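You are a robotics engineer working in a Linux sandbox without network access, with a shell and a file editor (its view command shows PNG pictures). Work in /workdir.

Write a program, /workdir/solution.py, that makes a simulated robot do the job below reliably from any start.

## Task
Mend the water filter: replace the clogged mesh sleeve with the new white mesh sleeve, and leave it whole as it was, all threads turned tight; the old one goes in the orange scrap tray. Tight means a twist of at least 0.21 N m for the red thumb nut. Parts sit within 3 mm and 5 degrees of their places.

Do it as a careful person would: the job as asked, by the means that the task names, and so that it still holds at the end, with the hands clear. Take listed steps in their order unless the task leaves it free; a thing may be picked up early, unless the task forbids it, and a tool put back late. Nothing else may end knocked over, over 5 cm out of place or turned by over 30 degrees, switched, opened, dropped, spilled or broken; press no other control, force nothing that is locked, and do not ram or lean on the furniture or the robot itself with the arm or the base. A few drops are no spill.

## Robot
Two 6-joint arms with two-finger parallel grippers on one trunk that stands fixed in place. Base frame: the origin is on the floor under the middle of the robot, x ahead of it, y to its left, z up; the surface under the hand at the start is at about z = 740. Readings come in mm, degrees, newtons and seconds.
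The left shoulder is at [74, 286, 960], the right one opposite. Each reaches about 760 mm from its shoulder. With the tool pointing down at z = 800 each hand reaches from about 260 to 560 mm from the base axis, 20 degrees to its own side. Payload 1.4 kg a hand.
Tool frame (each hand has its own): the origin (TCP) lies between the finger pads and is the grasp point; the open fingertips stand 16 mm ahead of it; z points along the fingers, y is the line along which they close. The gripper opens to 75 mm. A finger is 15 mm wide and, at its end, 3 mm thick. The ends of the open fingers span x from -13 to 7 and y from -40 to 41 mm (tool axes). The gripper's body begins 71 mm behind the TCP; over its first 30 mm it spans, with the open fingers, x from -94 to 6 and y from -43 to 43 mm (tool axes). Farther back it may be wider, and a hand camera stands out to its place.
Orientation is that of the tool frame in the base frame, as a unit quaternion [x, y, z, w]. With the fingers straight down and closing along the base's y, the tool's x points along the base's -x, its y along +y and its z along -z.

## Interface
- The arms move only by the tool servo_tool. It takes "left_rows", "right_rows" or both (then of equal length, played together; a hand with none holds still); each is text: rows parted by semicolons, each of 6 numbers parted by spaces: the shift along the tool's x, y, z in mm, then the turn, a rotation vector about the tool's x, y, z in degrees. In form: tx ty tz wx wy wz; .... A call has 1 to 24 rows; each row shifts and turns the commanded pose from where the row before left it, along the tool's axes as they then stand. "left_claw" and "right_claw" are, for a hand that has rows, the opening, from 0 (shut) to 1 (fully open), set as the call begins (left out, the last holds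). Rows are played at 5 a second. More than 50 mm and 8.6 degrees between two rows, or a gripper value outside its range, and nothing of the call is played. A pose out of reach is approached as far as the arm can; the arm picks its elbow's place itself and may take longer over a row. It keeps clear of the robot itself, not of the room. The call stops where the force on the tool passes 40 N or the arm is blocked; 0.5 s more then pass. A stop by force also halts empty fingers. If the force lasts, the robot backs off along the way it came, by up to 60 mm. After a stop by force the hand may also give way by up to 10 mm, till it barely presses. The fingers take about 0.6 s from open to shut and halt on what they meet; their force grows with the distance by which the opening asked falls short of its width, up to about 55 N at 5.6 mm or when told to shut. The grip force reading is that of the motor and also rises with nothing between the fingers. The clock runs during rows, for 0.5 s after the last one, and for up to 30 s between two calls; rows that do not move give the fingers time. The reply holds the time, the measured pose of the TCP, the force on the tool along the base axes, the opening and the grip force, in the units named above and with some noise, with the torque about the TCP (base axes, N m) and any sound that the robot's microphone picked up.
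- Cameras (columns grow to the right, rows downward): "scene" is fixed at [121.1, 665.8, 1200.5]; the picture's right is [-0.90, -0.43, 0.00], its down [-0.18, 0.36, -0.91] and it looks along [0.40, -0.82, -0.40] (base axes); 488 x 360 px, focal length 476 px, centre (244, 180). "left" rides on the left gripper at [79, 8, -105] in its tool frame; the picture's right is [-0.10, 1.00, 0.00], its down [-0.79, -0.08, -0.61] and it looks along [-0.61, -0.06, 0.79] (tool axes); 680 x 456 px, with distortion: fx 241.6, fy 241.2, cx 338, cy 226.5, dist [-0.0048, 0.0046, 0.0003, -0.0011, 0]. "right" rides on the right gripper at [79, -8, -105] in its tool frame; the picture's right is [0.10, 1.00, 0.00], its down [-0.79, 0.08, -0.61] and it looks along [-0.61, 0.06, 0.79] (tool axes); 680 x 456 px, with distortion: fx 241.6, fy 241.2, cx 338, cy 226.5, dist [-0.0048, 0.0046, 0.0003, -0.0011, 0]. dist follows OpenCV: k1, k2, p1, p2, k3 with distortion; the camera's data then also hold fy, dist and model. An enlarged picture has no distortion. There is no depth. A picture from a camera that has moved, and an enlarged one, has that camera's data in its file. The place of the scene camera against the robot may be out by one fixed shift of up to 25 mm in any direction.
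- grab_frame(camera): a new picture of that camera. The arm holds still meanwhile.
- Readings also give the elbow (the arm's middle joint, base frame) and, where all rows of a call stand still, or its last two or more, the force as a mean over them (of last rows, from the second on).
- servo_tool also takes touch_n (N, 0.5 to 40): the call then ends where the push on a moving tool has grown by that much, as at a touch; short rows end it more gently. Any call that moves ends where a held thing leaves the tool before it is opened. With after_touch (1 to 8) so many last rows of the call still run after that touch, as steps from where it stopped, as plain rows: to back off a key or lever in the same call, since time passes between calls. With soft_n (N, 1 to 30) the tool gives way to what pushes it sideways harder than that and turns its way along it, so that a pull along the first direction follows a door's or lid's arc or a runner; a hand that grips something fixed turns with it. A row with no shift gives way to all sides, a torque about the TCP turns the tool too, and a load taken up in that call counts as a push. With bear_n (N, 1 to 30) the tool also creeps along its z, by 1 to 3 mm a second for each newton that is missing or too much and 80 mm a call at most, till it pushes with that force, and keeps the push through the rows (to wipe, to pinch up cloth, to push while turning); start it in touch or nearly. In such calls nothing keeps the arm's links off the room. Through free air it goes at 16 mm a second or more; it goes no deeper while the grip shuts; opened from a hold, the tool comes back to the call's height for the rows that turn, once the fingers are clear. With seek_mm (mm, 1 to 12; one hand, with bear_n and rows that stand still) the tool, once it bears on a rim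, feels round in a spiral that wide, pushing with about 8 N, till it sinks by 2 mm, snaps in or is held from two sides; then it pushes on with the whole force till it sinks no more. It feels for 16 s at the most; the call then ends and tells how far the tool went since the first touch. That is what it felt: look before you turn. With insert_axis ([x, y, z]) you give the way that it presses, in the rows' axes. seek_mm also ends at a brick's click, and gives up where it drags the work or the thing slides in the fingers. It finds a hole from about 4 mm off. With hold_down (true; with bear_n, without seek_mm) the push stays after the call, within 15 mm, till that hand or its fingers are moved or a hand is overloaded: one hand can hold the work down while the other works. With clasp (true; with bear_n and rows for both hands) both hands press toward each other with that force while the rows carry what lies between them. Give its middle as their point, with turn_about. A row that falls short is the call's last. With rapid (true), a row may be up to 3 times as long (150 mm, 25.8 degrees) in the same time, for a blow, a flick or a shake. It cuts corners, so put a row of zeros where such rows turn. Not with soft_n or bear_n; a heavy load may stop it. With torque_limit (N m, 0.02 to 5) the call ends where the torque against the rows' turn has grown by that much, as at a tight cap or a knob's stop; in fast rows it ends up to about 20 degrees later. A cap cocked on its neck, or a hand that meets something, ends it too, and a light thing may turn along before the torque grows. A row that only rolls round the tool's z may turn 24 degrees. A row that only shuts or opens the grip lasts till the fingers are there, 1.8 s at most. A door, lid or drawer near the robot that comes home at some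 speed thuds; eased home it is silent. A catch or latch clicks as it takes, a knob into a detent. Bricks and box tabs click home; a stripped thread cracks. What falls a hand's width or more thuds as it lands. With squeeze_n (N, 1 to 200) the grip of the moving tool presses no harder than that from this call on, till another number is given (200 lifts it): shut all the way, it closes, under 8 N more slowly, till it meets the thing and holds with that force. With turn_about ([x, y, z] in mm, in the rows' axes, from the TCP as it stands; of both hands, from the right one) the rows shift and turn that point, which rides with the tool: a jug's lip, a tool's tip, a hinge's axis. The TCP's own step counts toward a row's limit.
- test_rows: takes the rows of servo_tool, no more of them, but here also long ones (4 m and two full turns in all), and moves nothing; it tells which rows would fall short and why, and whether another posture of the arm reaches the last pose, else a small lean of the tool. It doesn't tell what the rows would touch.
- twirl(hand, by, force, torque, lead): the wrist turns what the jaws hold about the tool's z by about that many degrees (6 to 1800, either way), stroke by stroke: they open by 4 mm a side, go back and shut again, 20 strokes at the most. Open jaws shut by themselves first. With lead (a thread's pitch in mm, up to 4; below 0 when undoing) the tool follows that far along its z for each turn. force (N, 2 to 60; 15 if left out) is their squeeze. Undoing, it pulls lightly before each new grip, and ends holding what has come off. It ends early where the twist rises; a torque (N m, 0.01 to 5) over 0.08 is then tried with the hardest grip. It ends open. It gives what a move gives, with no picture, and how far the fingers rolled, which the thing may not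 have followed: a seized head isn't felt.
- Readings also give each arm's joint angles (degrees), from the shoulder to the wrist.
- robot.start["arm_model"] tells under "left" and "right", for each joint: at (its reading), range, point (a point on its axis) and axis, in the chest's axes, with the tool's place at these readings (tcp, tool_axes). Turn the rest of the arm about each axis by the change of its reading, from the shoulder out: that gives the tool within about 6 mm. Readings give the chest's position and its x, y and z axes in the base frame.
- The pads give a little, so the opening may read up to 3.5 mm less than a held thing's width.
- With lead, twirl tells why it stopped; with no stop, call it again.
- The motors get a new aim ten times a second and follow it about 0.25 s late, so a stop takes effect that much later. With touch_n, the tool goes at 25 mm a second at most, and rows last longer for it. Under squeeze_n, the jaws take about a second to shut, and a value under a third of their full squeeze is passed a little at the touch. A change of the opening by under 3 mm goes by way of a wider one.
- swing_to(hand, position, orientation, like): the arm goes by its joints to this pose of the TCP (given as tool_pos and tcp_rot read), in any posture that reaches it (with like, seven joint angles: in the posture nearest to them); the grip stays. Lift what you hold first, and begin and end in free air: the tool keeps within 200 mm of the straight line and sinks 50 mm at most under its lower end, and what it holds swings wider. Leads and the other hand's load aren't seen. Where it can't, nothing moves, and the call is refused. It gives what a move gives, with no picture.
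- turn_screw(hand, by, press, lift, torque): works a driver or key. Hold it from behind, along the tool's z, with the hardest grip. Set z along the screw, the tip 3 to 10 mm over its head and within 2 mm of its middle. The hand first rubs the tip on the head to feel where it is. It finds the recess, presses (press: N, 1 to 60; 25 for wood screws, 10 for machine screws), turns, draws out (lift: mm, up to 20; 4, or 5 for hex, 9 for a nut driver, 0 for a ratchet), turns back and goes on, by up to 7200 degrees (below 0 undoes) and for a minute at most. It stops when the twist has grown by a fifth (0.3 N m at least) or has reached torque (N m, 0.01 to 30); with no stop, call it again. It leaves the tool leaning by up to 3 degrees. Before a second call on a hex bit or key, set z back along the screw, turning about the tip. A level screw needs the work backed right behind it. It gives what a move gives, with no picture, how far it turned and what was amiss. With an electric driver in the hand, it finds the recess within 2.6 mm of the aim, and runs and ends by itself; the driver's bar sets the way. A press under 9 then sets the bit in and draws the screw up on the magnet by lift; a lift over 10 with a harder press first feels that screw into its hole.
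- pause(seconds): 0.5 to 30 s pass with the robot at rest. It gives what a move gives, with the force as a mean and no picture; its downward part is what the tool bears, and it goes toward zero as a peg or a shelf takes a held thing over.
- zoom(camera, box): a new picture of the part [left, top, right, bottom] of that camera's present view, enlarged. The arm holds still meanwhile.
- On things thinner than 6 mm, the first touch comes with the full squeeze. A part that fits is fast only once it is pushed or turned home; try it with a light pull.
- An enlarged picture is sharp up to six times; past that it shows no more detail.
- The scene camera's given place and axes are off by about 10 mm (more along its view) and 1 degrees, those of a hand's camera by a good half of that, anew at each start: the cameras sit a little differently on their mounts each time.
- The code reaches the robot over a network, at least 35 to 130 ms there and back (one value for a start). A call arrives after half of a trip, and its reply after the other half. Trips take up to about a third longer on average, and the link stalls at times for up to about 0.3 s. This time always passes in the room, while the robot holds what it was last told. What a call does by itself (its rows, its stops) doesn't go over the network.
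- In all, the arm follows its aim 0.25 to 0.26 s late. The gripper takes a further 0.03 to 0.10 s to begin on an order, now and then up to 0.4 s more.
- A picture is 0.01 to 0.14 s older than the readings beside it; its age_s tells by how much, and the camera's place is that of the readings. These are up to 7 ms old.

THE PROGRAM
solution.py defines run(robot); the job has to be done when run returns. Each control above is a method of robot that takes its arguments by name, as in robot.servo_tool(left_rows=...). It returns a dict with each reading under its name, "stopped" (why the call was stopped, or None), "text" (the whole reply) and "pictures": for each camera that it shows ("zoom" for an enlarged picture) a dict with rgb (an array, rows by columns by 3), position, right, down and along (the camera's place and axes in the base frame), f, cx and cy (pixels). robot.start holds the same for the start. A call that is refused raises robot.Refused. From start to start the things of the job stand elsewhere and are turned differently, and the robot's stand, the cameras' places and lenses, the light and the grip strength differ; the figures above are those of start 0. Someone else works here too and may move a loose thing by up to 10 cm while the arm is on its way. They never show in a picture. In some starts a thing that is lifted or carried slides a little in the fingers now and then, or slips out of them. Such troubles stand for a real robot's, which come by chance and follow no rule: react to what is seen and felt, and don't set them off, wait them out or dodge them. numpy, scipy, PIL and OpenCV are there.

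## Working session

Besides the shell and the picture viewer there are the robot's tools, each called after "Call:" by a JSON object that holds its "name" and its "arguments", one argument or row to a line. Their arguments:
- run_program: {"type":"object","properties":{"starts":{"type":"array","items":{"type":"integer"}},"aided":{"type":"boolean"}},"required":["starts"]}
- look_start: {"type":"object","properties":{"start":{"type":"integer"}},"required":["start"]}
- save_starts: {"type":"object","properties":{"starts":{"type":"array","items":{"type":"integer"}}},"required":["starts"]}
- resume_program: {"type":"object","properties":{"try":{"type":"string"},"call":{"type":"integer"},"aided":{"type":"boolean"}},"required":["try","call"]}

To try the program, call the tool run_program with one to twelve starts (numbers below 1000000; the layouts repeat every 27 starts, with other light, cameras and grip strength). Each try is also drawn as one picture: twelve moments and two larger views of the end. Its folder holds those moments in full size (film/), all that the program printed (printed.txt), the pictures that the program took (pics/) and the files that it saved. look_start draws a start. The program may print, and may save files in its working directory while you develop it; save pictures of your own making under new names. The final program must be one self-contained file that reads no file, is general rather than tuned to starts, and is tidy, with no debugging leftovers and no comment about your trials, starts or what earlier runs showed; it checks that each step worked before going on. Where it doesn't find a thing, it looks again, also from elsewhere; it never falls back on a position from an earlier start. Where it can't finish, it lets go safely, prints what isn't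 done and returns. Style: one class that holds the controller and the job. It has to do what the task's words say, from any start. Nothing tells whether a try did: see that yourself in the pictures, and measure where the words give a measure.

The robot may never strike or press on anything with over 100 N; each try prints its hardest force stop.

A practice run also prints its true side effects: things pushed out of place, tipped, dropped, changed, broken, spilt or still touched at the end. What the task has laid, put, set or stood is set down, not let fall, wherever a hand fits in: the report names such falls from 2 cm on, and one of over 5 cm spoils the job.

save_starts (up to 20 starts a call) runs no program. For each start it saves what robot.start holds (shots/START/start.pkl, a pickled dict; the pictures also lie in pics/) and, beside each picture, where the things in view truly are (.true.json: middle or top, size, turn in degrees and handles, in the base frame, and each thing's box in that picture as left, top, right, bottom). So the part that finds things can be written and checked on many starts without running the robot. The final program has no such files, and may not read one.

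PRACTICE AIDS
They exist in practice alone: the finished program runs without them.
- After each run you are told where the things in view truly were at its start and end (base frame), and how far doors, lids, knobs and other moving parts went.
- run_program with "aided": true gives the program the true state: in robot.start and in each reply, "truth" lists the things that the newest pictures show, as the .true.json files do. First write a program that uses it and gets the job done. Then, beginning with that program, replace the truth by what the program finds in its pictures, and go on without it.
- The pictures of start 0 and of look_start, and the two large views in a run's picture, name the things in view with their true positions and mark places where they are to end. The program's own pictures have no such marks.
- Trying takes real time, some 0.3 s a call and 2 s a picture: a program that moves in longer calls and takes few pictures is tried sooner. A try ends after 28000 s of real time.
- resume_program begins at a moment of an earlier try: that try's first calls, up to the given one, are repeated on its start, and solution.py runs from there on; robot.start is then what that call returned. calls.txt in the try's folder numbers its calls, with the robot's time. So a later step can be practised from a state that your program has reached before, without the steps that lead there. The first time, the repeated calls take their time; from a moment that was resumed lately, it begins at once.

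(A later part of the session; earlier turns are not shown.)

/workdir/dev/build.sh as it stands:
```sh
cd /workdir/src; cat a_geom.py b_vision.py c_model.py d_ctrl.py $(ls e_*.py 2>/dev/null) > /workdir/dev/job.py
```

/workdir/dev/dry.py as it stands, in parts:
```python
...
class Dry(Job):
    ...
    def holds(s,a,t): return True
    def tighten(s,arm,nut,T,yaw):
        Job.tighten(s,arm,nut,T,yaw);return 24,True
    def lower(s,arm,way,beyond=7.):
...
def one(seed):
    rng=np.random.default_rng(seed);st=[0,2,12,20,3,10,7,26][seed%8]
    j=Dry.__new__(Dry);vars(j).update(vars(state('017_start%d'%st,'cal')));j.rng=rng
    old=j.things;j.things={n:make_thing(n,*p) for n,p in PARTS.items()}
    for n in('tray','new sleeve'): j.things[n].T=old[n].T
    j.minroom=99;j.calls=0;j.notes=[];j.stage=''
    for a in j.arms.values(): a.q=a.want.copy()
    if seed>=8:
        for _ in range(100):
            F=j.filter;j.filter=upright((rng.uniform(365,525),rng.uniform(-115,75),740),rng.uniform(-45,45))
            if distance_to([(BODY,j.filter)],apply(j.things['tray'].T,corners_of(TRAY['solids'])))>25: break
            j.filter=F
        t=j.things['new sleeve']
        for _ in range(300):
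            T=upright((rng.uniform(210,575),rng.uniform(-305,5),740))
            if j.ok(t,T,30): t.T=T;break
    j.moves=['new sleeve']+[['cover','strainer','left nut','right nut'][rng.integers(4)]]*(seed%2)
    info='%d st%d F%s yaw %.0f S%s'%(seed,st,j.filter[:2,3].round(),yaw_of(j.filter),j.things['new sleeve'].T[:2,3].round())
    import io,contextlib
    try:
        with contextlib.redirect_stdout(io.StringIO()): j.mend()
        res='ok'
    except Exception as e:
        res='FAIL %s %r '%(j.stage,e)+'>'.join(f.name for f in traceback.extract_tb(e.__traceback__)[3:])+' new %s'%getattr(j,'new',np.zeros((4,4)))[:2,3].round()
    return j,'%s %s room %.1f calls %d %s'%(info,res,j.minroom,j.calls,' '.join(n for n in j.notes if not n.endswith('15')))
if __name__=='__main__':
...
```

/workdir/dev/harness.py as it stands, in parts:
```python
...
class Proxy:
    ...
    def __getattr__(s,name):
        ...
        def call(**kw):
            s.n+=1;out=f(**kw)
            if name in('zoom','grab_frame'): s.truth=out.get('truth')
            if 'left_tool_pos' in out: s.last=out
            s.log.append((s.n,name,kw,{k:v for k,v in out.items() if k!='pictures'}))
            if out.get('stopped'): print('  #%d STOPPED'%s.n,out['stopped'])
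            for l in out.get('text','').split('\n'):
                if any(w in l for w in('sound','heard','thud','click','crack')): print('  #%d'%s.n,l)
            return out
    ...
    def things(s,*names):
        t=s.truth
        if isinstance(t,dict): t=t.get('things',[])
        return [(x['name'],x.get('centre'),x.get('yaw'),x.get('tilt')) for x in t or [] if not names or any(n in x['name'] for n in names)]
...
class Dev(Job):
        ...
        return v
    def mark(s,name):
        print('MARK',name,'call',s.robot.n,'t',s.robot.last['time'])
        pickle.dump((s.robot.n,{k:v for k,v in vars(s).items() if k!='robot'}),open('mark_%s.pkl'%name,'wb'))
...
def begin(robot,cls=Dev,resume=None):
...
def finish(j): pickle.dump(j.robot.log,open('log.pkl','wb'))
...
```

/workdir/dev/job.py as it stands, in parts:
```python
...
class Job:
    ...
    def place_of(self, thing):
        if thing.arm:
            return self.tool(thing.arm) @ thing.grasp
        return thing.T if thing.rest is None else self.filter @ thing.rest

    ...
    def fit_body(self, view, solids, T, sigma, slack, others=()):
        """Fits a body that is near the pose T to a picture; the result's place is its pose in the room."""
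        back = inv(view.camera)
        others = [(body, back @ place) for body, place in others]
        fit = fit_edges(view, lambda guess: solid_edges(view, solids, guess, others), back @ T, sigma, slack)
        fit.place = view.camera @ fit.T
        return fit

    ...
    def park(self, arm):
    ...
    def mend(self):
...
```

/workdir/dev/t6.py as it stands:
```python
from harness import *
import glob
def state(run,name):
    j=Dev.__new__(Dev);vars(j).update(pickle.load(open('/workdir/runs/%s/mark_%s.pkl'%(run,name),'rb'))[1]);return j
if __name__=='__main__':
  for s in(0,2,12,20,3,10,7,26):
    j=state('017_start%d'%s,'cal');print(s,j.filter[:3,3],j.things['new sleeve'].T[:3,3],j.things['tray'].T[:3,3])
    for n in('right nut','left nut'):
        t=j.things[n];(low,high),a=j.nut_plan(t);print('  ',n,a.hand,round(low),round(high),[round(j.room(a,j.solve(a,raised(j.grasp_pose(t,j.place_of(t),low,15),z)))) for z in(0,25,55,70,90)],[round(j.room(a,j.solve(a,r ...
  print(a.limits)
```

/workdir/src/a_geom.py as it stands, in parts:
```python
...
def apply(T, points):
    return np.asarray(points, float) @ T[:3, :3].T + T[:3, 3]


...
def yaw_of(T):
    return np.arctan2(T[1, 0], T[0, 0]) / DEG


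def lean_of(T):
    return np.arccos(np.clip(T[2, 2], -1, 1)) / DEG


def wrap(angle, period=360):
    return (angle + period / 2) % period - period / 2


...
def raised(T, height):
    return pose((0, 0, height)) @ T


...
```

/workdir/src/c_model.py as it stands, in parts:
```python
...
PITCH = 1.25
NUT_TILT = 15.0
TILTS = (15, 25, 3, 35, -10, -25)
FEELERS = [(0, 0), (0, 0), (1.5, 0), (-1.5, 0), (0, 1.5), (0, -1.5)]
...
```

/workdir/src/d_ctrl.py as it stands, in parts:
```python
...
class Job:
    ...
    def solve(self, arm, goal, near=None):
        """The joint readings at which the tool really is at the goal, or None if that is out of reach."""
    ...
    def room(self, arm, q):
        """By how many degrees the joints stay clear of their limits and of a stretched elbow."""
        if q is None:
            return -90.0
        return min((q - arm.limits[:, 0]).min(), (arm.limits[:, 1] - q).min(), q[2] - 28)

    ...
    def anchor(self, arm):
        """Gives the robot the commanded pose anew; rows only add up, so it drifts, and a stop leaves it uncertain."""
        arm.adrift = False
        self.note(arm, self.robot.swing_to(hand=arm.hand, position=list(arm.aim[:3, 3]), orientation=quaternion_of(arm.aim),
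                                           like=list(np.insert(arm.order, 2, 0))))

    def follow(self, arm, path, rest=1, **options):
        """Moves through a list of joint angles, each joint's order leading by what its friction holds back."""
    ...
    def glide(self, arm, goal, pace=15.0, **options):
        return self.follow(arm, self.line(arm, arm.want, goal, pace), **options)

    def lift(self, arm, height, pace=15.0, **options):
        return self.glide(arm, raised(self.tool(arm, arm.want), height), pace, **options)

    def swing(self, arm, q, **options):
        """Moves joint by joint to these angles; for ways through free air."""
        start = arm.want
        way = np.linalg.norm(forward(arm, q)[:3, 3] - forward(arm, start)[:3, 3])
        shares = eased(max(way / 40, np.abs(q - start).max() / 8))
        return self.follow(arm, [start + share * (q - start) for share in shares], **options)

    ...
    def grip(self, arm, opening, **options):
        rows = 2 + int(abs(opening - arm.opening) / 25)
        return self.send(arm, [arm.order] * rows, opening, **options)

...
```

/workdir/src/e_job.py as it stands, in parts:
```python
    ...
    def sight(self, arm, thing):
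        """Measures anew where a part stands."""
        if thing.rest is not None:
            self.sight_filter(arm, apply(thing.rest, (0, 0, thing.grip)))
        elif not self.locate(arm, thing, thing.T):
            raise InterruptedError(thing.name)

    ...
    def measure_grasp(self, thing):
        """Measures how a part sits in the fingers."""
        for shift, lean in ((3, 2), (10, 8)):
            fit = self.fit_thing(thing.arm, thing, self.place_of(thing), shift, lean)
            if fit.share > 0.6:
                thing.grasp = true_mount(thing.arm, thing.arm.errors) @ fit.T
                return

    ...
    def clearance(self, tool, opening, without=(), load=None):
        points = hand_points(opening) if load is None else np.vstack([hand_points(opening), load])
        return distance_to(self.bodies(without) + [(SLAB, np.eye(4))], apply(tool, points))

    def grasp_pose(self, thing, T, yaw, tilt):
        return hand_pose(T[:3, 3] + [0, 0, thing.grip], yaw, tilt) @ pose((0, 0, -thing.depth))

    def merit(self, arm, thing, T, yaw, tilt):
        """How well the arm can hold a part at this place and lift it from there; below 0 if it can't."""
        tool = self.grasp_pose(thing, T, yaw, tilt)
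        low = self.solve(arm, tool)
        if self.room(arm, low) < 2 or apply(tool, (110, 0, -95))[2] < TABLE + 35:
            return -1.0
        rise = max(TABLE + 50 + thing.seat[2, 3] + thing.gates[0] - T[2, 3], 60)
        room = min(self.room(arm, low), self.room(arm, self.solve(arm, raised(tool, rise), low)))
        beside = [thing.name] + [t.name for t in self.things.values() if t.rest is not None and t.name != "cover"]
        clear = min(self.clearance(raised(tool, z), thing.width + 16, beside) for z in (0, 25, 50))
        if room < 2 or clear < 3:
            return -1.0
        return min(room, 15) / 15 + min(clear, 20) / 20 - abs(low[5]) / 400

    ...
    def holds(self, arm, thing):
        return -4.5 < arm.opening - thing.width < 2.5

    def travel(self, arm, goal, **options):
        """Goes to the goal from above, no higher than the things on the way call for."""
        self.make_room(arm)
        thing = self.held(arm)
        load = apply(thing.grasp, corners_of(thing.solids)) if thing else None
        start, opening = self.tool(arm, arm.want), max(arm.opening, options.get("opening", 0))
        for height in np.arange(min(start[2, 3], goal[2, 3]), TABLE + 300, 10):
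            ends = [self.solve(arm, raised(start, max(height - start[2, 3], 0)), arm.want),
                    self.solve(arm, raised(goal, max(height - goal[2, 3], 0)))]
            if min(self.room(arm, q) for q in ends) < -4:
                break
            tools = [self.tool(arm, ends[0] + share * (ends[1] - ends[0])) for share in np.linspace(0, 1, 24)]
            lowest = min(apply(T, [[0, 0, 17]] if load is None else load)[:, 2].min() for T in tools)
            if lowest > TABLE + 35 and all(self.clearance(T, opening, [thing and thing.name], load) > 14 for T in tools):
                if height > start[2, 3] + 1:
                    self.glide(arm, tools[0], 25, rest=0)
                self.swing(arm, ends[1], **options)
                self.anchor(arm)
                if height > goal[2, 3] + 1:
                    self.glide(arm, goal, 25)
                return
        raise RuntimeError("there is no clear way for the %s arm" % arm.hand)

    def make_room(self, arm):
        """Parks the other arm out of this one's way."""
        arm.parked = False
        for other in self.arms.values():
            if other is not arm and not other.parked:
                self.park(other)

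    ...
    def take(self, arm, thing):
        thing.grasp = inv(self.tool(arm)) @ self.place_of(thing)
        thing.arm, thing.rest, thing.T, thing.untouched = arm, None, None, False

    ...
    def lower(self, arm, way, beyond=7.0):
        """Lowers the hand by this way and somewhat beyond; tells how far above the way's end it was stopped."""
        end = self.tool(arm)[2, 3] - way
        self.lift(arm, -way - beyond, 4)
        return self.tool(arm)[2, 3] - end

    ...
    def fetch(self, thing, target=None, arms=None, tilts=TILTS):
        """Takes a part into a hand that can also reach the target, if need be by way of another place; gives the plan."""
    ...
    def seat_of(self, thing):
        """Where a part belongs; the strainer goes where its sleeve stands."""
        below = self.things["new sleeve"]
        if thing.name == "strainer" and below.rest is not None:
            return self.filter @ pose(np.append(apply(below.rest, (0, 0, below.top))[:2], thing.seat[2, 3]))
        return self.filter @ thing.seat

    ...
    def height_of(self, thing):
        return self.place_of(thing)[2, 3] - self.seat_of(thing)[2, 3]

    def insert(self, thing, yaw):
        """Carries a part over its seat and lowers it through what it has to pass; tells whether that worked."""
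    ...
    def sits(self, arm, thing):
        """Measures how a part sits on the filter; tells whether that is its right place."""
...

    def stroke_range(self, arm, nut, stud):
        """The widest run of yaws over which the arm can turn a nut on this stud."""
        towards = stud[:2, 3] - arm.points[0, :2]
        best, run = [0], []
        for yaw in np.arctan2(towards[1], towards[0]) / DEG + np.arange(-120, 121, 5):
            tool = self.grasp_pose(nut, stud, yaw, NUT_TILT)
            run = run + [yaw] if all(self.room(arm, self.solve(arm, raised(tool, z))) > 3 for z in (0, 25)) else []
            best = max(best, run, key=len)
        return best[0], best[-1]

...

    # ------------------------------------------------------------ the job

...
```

```bash
cd /workdir; cat > dev/ed.py <<'E'
def sub(path,old,new,count=1):
    s=open(path).read()
    assert s.count(old)>=1,(path,old)
    open(path,'w').write(s.replace(old,new,count))
def between(path,a,b,new):
    s=open(path).read();i=s.index(a);k=s.index(b,i)
    open(path,'w').write(s[:i]+new+s[k:])
A,B,C,D,E=['/workdir/src/'+n+'.py' for n in('a_geom','b_vision','c_model','d_ctrl','e_job')]
E
PYTHONPATH=dev python3 - <<'EOF'
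from ed import *
sub(C,'NUT_TILT = 15.0\n','NUT_TILTS = (15, 22, 29, 35)\n')
sub(E,'[2] < TABLE + 35:\n            return -1.0','[2] < TABLE + 30:\n            return -1.0')
between(E,'        for height in np.arange(min(start[2, 3]','    def make_room','''        ends = [arm.want, self.solve(arm, goal)]
        for height in np.arange(min(start[2, 3], goal[2, 3]), TABLE + 300, 10) if ends[1] is not None else ():
            higher = [self.solve(arm, raised(T, max(height - T[2, 3], 0)), q) for T, q in zip((start, goal), ends)]
            ends = [q if self.room(arm, q) > -2 else lower for q, lower in zip(higher, ends)]
            tools = [self.tool(arm, ends[0] + share * (ends[1] - ends[0])) for share in np.linspace(0, 1, 24)]
            lowest = min(apply(T, [[0, 0, 17]] if load is None else load)[:, 2].min() for T in tools)
            if lowest > TABLE + 35 and all(self.clearance(T, opening, [thing and thing.name], load) > 14 for T in tools):
                if tools[0][2, 3] > start[2, 3] + 1:
                    self.glide(arm, tools[0], 25, rest=0)
                self.swing(arm, ends[1], **options)
                self.anchor(arm)
                if tools[-1][2, 3] > goal[2, 3] + 1:
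                    self.glide(arm, goal, 25)
                return
        raise RuntimeError("there is no clear way for the %s arm" % arm.hand)

''')
between(E,'    def stroke_range','    # ------------------------------------------------------------ the job','''    def stroke_range(self, arm, nut, tilt):
        """The widest run of yaws over which the arm can turn a nut on its stud."""
        stud, best, run = self.seat_of(nut), [0], []
        towards = stud[:2, 3] - arm.points[0, :2]
        for yaw in np.arctan2(towards[1], towards[0]) / DEG + np.arange(-120, 121, 5):
            tool = self.grasp_pose(nut, stud, yaw, tilt)
            run = run + [yaw] if all(self.room(arm, self.solve(arm, raised(tool, z))) > 3 for z in (0, 25)) else []
            best = max(best, run, key=len)
        return best[0], best[-1]

    def nut_plan(self, nut):
        """The arm and lean that turn this nut best, the yaws between which they can, and the yaw to come from."""
        stud, plans = self.seat_of(nut), []
        for arm in self.arms.values():
            for tilt in NUT_TILTS:
                low, high = self.stroke_range(arm, nut, tilt)
                merit = min(high - low, 200) - 3 * tilt - np.linalg.norm(stud[:2, 3] - arm.points[0, :2]) / 10
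                if high - low >= 70:
                    plans.append(Bag(merit=merit, nut=nut, arm=arm, tilt=tilt, low=low, high=high))
        if not plans:
            raise RuntimeError("the %s is out of the hands' reach" % nut.name)
        plan = max(plans, key=lambda plan: plan.merit)
        plan.front = max(np.linspace(plan.low + 50, plan.high - 10, 12), key=lambda yaw: -abs(yaw) / 30 + min(
            self.room(plan.arm, self.solve(plan.arm, self.nut_pose(plan, 70, yaw))), 8))
        return plan

    def nut_pose(self, plan, height, yaw):
        """The tool's pose around a nut that is this far above its seat."""
        return self.grasp_pose(plan.nut, raised(self.seat_of(plan.nut), height), yaw, plan.tilt)

    def stroke(self, plan, height, yaws, climb, opening, pace=20, **options):
        """Sets the fingers, then turns the hand about the nut's axis between two yaws, rising by climb."""
        count = int(abs(yaws[1] - yaws[0]) / pace) + 2
        even = np.arange(1, count + 1) / count
        path = [plan.arm.want]
        for share in (even + np.sin(even * np.pi / 2) ** 2) / 2:
            tool = self.nut_pose(plan, height + share * climb, yaws[0] + share * (yaws[1] - yaws[0]))
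            path.append(self.solve(plan.arm, tool, path[-1]))
        return self.follow(plan.arm, path, rest=0, opening=opening, rapid=True, **options)

    def come_to_nut(self, plan):
        """Sets the open fingers around a nut on its stud."""
        arm, height = plan.arm, self.height_of(plan.nut)
        self.travel(arm, self.nut_pose(plan, height + 55, plan.front), opening=plan.nut.width + 8)
        self.sight(arm, plan.nut)
        self.aim(arm, self.nut_pose(plan, height + 18, plan.front), tolerance=1.5)
        self.sight(arm, plan.nut)
        self.glide(arm, self.nut_pose(plan, height, plan.front), 6)

    def unscrew(self, nut):
        """Turns a nut stroke by stroke until a light pull lifts it off its stud."""
        plan = self.nut_plan(nut)
        arm, yaw, height = plan.arm, plan.front, self.height_of(nut)
        self.come_to_nut(plan)
        nut.untouched = False
        for count in range(60):
            climb = PITCH * (plan.high - yaw) / 360
            if not (self.stroke(plan, height, (yaw, plan.high), climb, 0) and self.holds(arm, nut)) or height > THREAD + 5:
                break
            height += climb
            if height > THREAD - 2:
                before = self.tool(arm)[2, 3]
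                self.lift(arm, 11, rest=0)
                if not self.holds(arm, nut):
                    break
                if self.tool(arm)[2, 3] > before + 5:
                    nut.rest = raised(nut.seat, height + self.tool(arm)[2, 3] - before)
                    self.take(arm, nut)
                    self.lift(arm, 14, 8)
                    self.glide(arm, self.nut_pose(plan, 45, plan.front))
                    self.measure_grasp(nut)
                    return
                self.glide(arm, self.nut_pose(plan, height, plan.high), rest=0)
            self.stroke(plan, height, (plan.high, plan.low), 0, nut.width + 8)
            yaw = plan.low
            if count % 3 == 2:
                self.anchor(arm)
        raise InterruptedError(nut.name)

    def tighten(self, plan):
        """Turns a nut on in small steps, feeling the twist; tells by how much, and whether it became tight."""
        arm, twists = plan.arm, []
        self.grip(arm, 0)
        for turned in range(4, int(min(plan.front - plan.low, 60)) + 1, 4):
            self.follow(arm, [self.solve(arm, self.nut_pose(plan, 0, plan.front - turned), arm.want)], rest=0)
            twists.append(arm.moment[2])
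            if len(twists) > 1 and min(twists[-2:]) > TIGHT or len(twists) > 5 and max(twists) < 0.2:
                break
        return turned, np.mean(twists[-3:]) > 0.8 * TIGHT and self.holds(arm, plan.nut)

    def screw_on(self, nut):
        """Sets a nut on its stud, runs it down and tightens it; tells whether it then sits there."""
        plan = self.nut_plan(nut)
        arm, yaw, loose, tight = plan.arm, plan.front, nut.width + 8, False
        if nut.rest is None:
            self.fetch(nut, None, [arm], [plan.tilt])
            if not self.insert(nut, yaw):
                return False
            self.lower(arm, self.height_of(nut) - THREAD, 4)
            nut.arm, nut.rest = None, raised(nut.seat, THREAD)
        else:
            self.come_to_nut(plan)
        left = self.height_of(nut)
        for count in range(60):
            climb = PITCH * (plan.low - yaw) / 360
            free = self.stroke(plan, max(left, 0) - 1.5 * (count < 2), (yaw, plan.low), climb, 0,
                               20 if left + climb > 0.9 else 8, torque_limit=0.2)
            now = plan.low + wrap(yaw_of(self.tool(arm, arm.want)) + 180 - plan.low - 90) + 90
            if not self.holds(arm, nut) or left < -4:
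                break
            left -= PITCH * (yaw - now) / 360
            if not free or arm.moment[2] > 0.25:
                self.stroke(plan, max(left, 0), (now, plan.front), 0, loose)
                self.anchor(arm)
                if left < 3:
                    turned, tight = self.tighten(plan)
                    now, left = plan.front - turned, left - PITCH * turned / 360
                else:
                    break
                if tight:
                    break
            self.stroke(plan, max(left, 0), (now, plan.high), 0, loose)
            if count % 3 == 2 or arm.adrift:
                self.anchor(arm)
            yaw = plan.high
        self.stroke(plan, max(left, 0), (now, plan.front), 0, loose + 4)
        self.lift(arm, 40)
        nut.rest = raised(nut.seat, max(left, 0))
        return self.sits(arm, nut) and tight

''')
EOF
grep -n "left < 3" -B6 -A8 src/e_job.py | head -5; grep -h "STOPPED\|twists" runs/01[3-7]*/printed.txt | cut -c1-120
```

```text
511-            if not self.holds(arm, nut) or left < -4:
512-                break
513-            left -= PITCH * (yaw - now) / 360
514-            if not free or arm.moment[2] > 0.25:
515-                self.stroke(plan, max(left, 0), (now, plan.front), 0, loose)
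  #93 STOPPED stopped in row 12 (right hand): the torque grew by the amount asked; the commanded pose is now the measure
  #97 STOPPED stopped in row 4 (right hand): the torque grew by the amount asked; the commanded pose is now the measured
  #105 STOPPED stopped in row 4 (right hand): the torque grew by the amount asked; the commanded pose is now the measure
  #324 STOPPED stopped in row 9 (left hand): the torque grew by the amount asked; the commanded pose is now the measured
twists [0.09 0.14 0.23 0.25 0.36 0.41 0.49]
  #384 STOPPED stopped in row 17 (right hand): the torque grew by the amount asked; the commanded pose is now the measur
twists [0.17 0.36 0.32 0.38 0.46]
  #336 STOPPED stopped in row 18 (right hand): the torque grew by the amount asked; the commanded pose is now the measur
twists [0.24 0.17 0.29 0.37 0.37 0.34 0.62]
  #405 STOPPED stopped in row 11 (right hand): the torque grew by the amount asked; the commanded pose is now the measur
twists [0.11 0.18 0.32 0.27 0.31 0.4  0.52]
```

```bash
cd /workdir; PYTHONPATH=dev python3 - <<'EOF'
from ed import *
sub(E,'''                if left < 3:
                    turned, tight = self.tighten(plan)
                    now, left = plan.front - turned, left - PITCH * turned / 360
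                else:
                    break
''','''                turned, tight = self.tighten(plan, max(left, 0))
                now, left = plan.front - turned, left - PITCH * turned / 360
''')
sub(E,'def tighten(self, plan):','def tighten(self, plan, height):')
sub(E,'self.nut_pose(plan, 0, plan.front - turned)','self.nut_pose(plan, height, plan.front - turned)')
sub(E,'''        return self.sits(arm, nut) and tight
''','''        if self.sits(arm, nut):
            return tight
        if tight:
            self.unscrew(nut)
        return False
''')
sub('/workdir/dev/dry.py','''    def tighten(s,arm,nut,T,yaw):
        Job.tighten(s,arm,nut,T,yaw);return 24,True''','''    def tighten(s,plan,h):
        Job.tighten(s,plan,h);s.notes.append('N%s%d:%d'%(plan.arm.hand[0],plan.tilt,plan.high-plan.low));return 24,True''')
sub('/workdir/dev/dry.py','rng.uniform(-45,45)','rng.uniform(-12,12)')
sub('/workdir/dev/dry.py',"if not n.endswith('15')","if not n.endswith('15') or n[0]=='N'")
H='/workdir/dev/harness.py'
sub(H,"    def mark(s,name):",'''    def fit_body(s,view,solids,T,sigma,slack,others=()):
        f=Job.fit_body(s,view,solids,T,sigma,slack,others)
        name=next((t.name for t in s.things.values() if t.solids is solids),'filter')
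        held=name!='filter' and s.things[name].arm is not None
        with open('fits.txt','a') as o: print(getattr(view,'n',0),name+'*'*held,'%.2f'%f.share,'lean %.1f'%lean_of(f.place),'d',(f.place[:3,3]-T[:3,3]).round(1),'at',f.place[:3,3].round(1),'yaw %.1f'%yaw_of(f.place),file=o)
        return f
    def pick(s,t,plan):
        print('#%d pick'%s.robot.n,t.name,plan.arm.hand,'%.2f'%plan.merit,plan.tilt,np.round(plan.yaws),s.place_of(t)[:3,3].round());Job.pick(s,t,plan)
    def nut_plan(s,nut):
        p=Job.nut_plan(s,nut);print('#%d'%s.robot.n,nut.name,p.arm.hand,p.tilt,round(p.low),round(p.high),round(p.front));return p
    def tighten(s,plan,h):
        n=s.robot.n;out=Job.tighten(s,plan,h)
        print('#%d twists at %.2f'%(n,h),np.array([l[3][plan.arm.hand+'_moment'][2] for l in s.robot.log if l[0]>n+1]),out[1]);return out
    def sits(s,arm,t):
        ok=Job.sits(s,arm,t);print('#%d'%s.robot.n,t.name,'sits',ok,apply(t.rest,(0,0,t.top))-apply(t.seat,(0,0,t.top)),'lean %.1f yaw %.1f'%(lean_of(t.rest),yaw_of(t.rest)));return ok
    def ease_off(s,arm,h):
        if h>0: print('#%d blocked'%s.robot.n,s.held(arm).name,'%.1f'%s.height_of(s.held(arm)))
        Job.ease_off(s,arm,h)
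    def recover(s,name):
        print('#%d'%s.robot.n,end=' ');Job.recover(s,name)
    def mark(s,name):''')
sub(H,"        print('MARK',name,'call',s.robot.n,'t',s.robot.last['time'])","        if name=='lost': name+=str(s.robot.n)\n        print('MARK',name,s.robot.n,'t',s.robot.last['time'])")
sub(H,"print('  #%d STOPPED'%s.n,out['stopped'])","print('  #%d STOPPED'%s.n,out['stopped'][:110].replace('; the commanded pose is now the measured one',''))")
EOF
bash dev/build.sh; cd dev; export OMP_NUM_THREADS=1; time (python3 dry.py 0 12 > d0.txt & python3 dry.py 12 24 > d1.txt; wait); cat d0.txt d1.txt
```

```text
Still running in the background as job /tmp/bash_jobs.1000/8a661d0b61eb (pid 2959).
```

```bash
cat /tmp/bash_jobs.1000/8a661d0b61eb/stdout; tail -4 /tmp/bash_jobs.1000/8a661d0b61eb/stderr
```

```text
0 st0 F[ 516. -107.] yaw 3 S[ 415. -204.] ok room 0.3 calls 205 old s:l35 Nr15:195 Nr15:220
1 st2 F[ 493. -113.] yaw 2 S[ 518. -295.] ok room 3.0 calls 209 old s:l35 strai:r-25 Nr15:160 Nr15:220
2 st12 F[483.  70.] yaw 2 S[ 423. -106.] ok room 6.5 calls 210 cover:l25 new s:l25 new s:r35 cover:l25 Nl15:220 right:l22 Nl22:125
3 st20 F[496.  52.] yaw -2 S[ 477. -190.] ok room 2.6 calls 209 new s:r35 new s:l35 Nl15:220 right:r22 right:r22 Nr22:155
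4 st3 F[376.  65.] yaw 3 S[241. -46.] ok room 3.6 calls 201 Nl15:225 Nr15:225
5 st10 F[380. -82.] yaw -2 S[216. -52.] ok room 3.7 calls 205 old s:l25 new s:r-10 Nr15:225 Nr15:225
6 st7 F[ 398. -108.] yaw 4 S[ 434. -294.] ok room 3.8 calls 198 Nr15:220 Nr15:225
7 st26 F[443.  -6.] yaw -2 S[ 297. -195.] ok room 5.8 calls 204 Nl15:220 Nr15:220
8 st0 F[435. -44.] yaw -9 S[ 385. -230.] ok room 5.6 calls 201 Nl15:220 Nr15:220
9 st2 F[504. -61.] yaw 2 S[ 545. -297.] ok room 3.0 calls 209 cover:r25 strai:r25 old s:l25 new s:r25 new s:r25 strai:r25 cover:r25 Nl15:205 Nr15:220
10 st12 F[518. -76.] yaw 8 S[ 264. -146.] ok room 0.1 calls 233 cover:r25 strai:r25 old s:r25 new s:r25 new s:r25 strai:r25 cover:r25 left :l35 Nl35:125 Nr15:145
11 st20 F[386. -20.] yaw 2 S[ 220. -259.] ok room 2.8 calls 211 new s:r-10 new s:r-10 Nl15:220 Nr15:225
12 st3 F[405.  65.] yaw -7 S[ 275. -197.] ok room 3.4 calls 199 new s:l25 new s:r25 Nl15:225 Nr15:225
13 st10 F[ 407. -100.] yaw 11 S[ 434. -304.] ok room 4.0 calls 204 old s:l25 Nr15:225 Nr15:225
14 st7 F[498. -46.] yaw 5 S[ 233. -104.] ok room 1.9 calls 199 cover:r25 strai:l25 old s:l25 new s:l35 new s:l35 strai:l25 cover:r25 Nl15:220 Nr15:220
15 st26 F[372.  -6.] yaw -8 S[ 472. -198.] ok room 2.7 calls 206 new s:r25 Nl15:220 Nr15:225
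16 st0 F[428. -62.] yaw 11 S[ 319. -131.] ok room 2.9 calls 203 Nl15:225 Nr15:220
17 st2 F[500. -84.] yaw 1 S[ 344. -238.] ok room 6.4 calls 214 cover:r25 old s:l35 cover:r25 Nl15:155 Nr15:220
18 st12 F[429.  21.] yaw -5 S[240.  -4.] ok room 6.3 calls 197 new s:l-10 Nl15:220 Nr15:220
19 st20 F[375. -56.] yaw 5 S[ 495. -138.] ok room 2.7 calls 209 Nl15:220 Nr15:225
20 st3 F[410. -27.] yaw -9 S[ 401. -178.] ok room 3.2 calls 205 Nl15:225 Nr15:225
21 st10 F[433. -94.] yaw 11 S[ 457. -244.] ok room 3.8 calls 204 old s:l35 Nr15:225 Nr15:225
22 st7 F[470. -28.] yaw 12 S[ 229. -133.] ok room -0.2 calls 207 cover:r25 strai:l25 old s:l25 new s:l35 new s:l-10 strai:l25 cover:r25 Nl15:225 Nr15:220
23 st26 F[476.   7.] yaw -9 S[ 252. -102.] ok room 3.0 calls 200 Nl15:220 Nr15:220

real	11m51.325s
user	23m24.143s
sys	0m0.645s
```

```bash
cd /workdir; cat > solution.py <<'E'
import sys,traceback; sys.path.insert(0,'/workdir/dev')
from harness import *
def probe(j,name):
    nut=j.things[name];p=j.nut_plan(nut);a=p.arm;f=p.front;p.front=min(f,p.high-45)
    j.come_to_nut(p);j.grip(a,0);m=[]
    for d in range(3,43,3):
        j.follow(a,[j.solve(a,j.nut_pose(p,0,p.front+d),a.want)],rest=0);m.append(a.moment[2])
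    print('breakaway',name,np.array(m))
    j.stroke(p,0,(p.front+42,f),0,nut.width+8);j.anchor(a);p.front=f
    for _ in range(3):
        d,t=j.tighten(p,0);j.stroke(p,0,(f-d,f),0,nut.width+8)
        if t: break
    j.lift(a,40);j.park(a)
def run(robot):
    j=begin(robot)
    try: j.mend();print('DONE');j.mark('done');probe(j,'left nut')
    except Exception: traceback.print_exc(file=sys.stdout)
    finally: finish(j)
E
```

```text
(no output)
```

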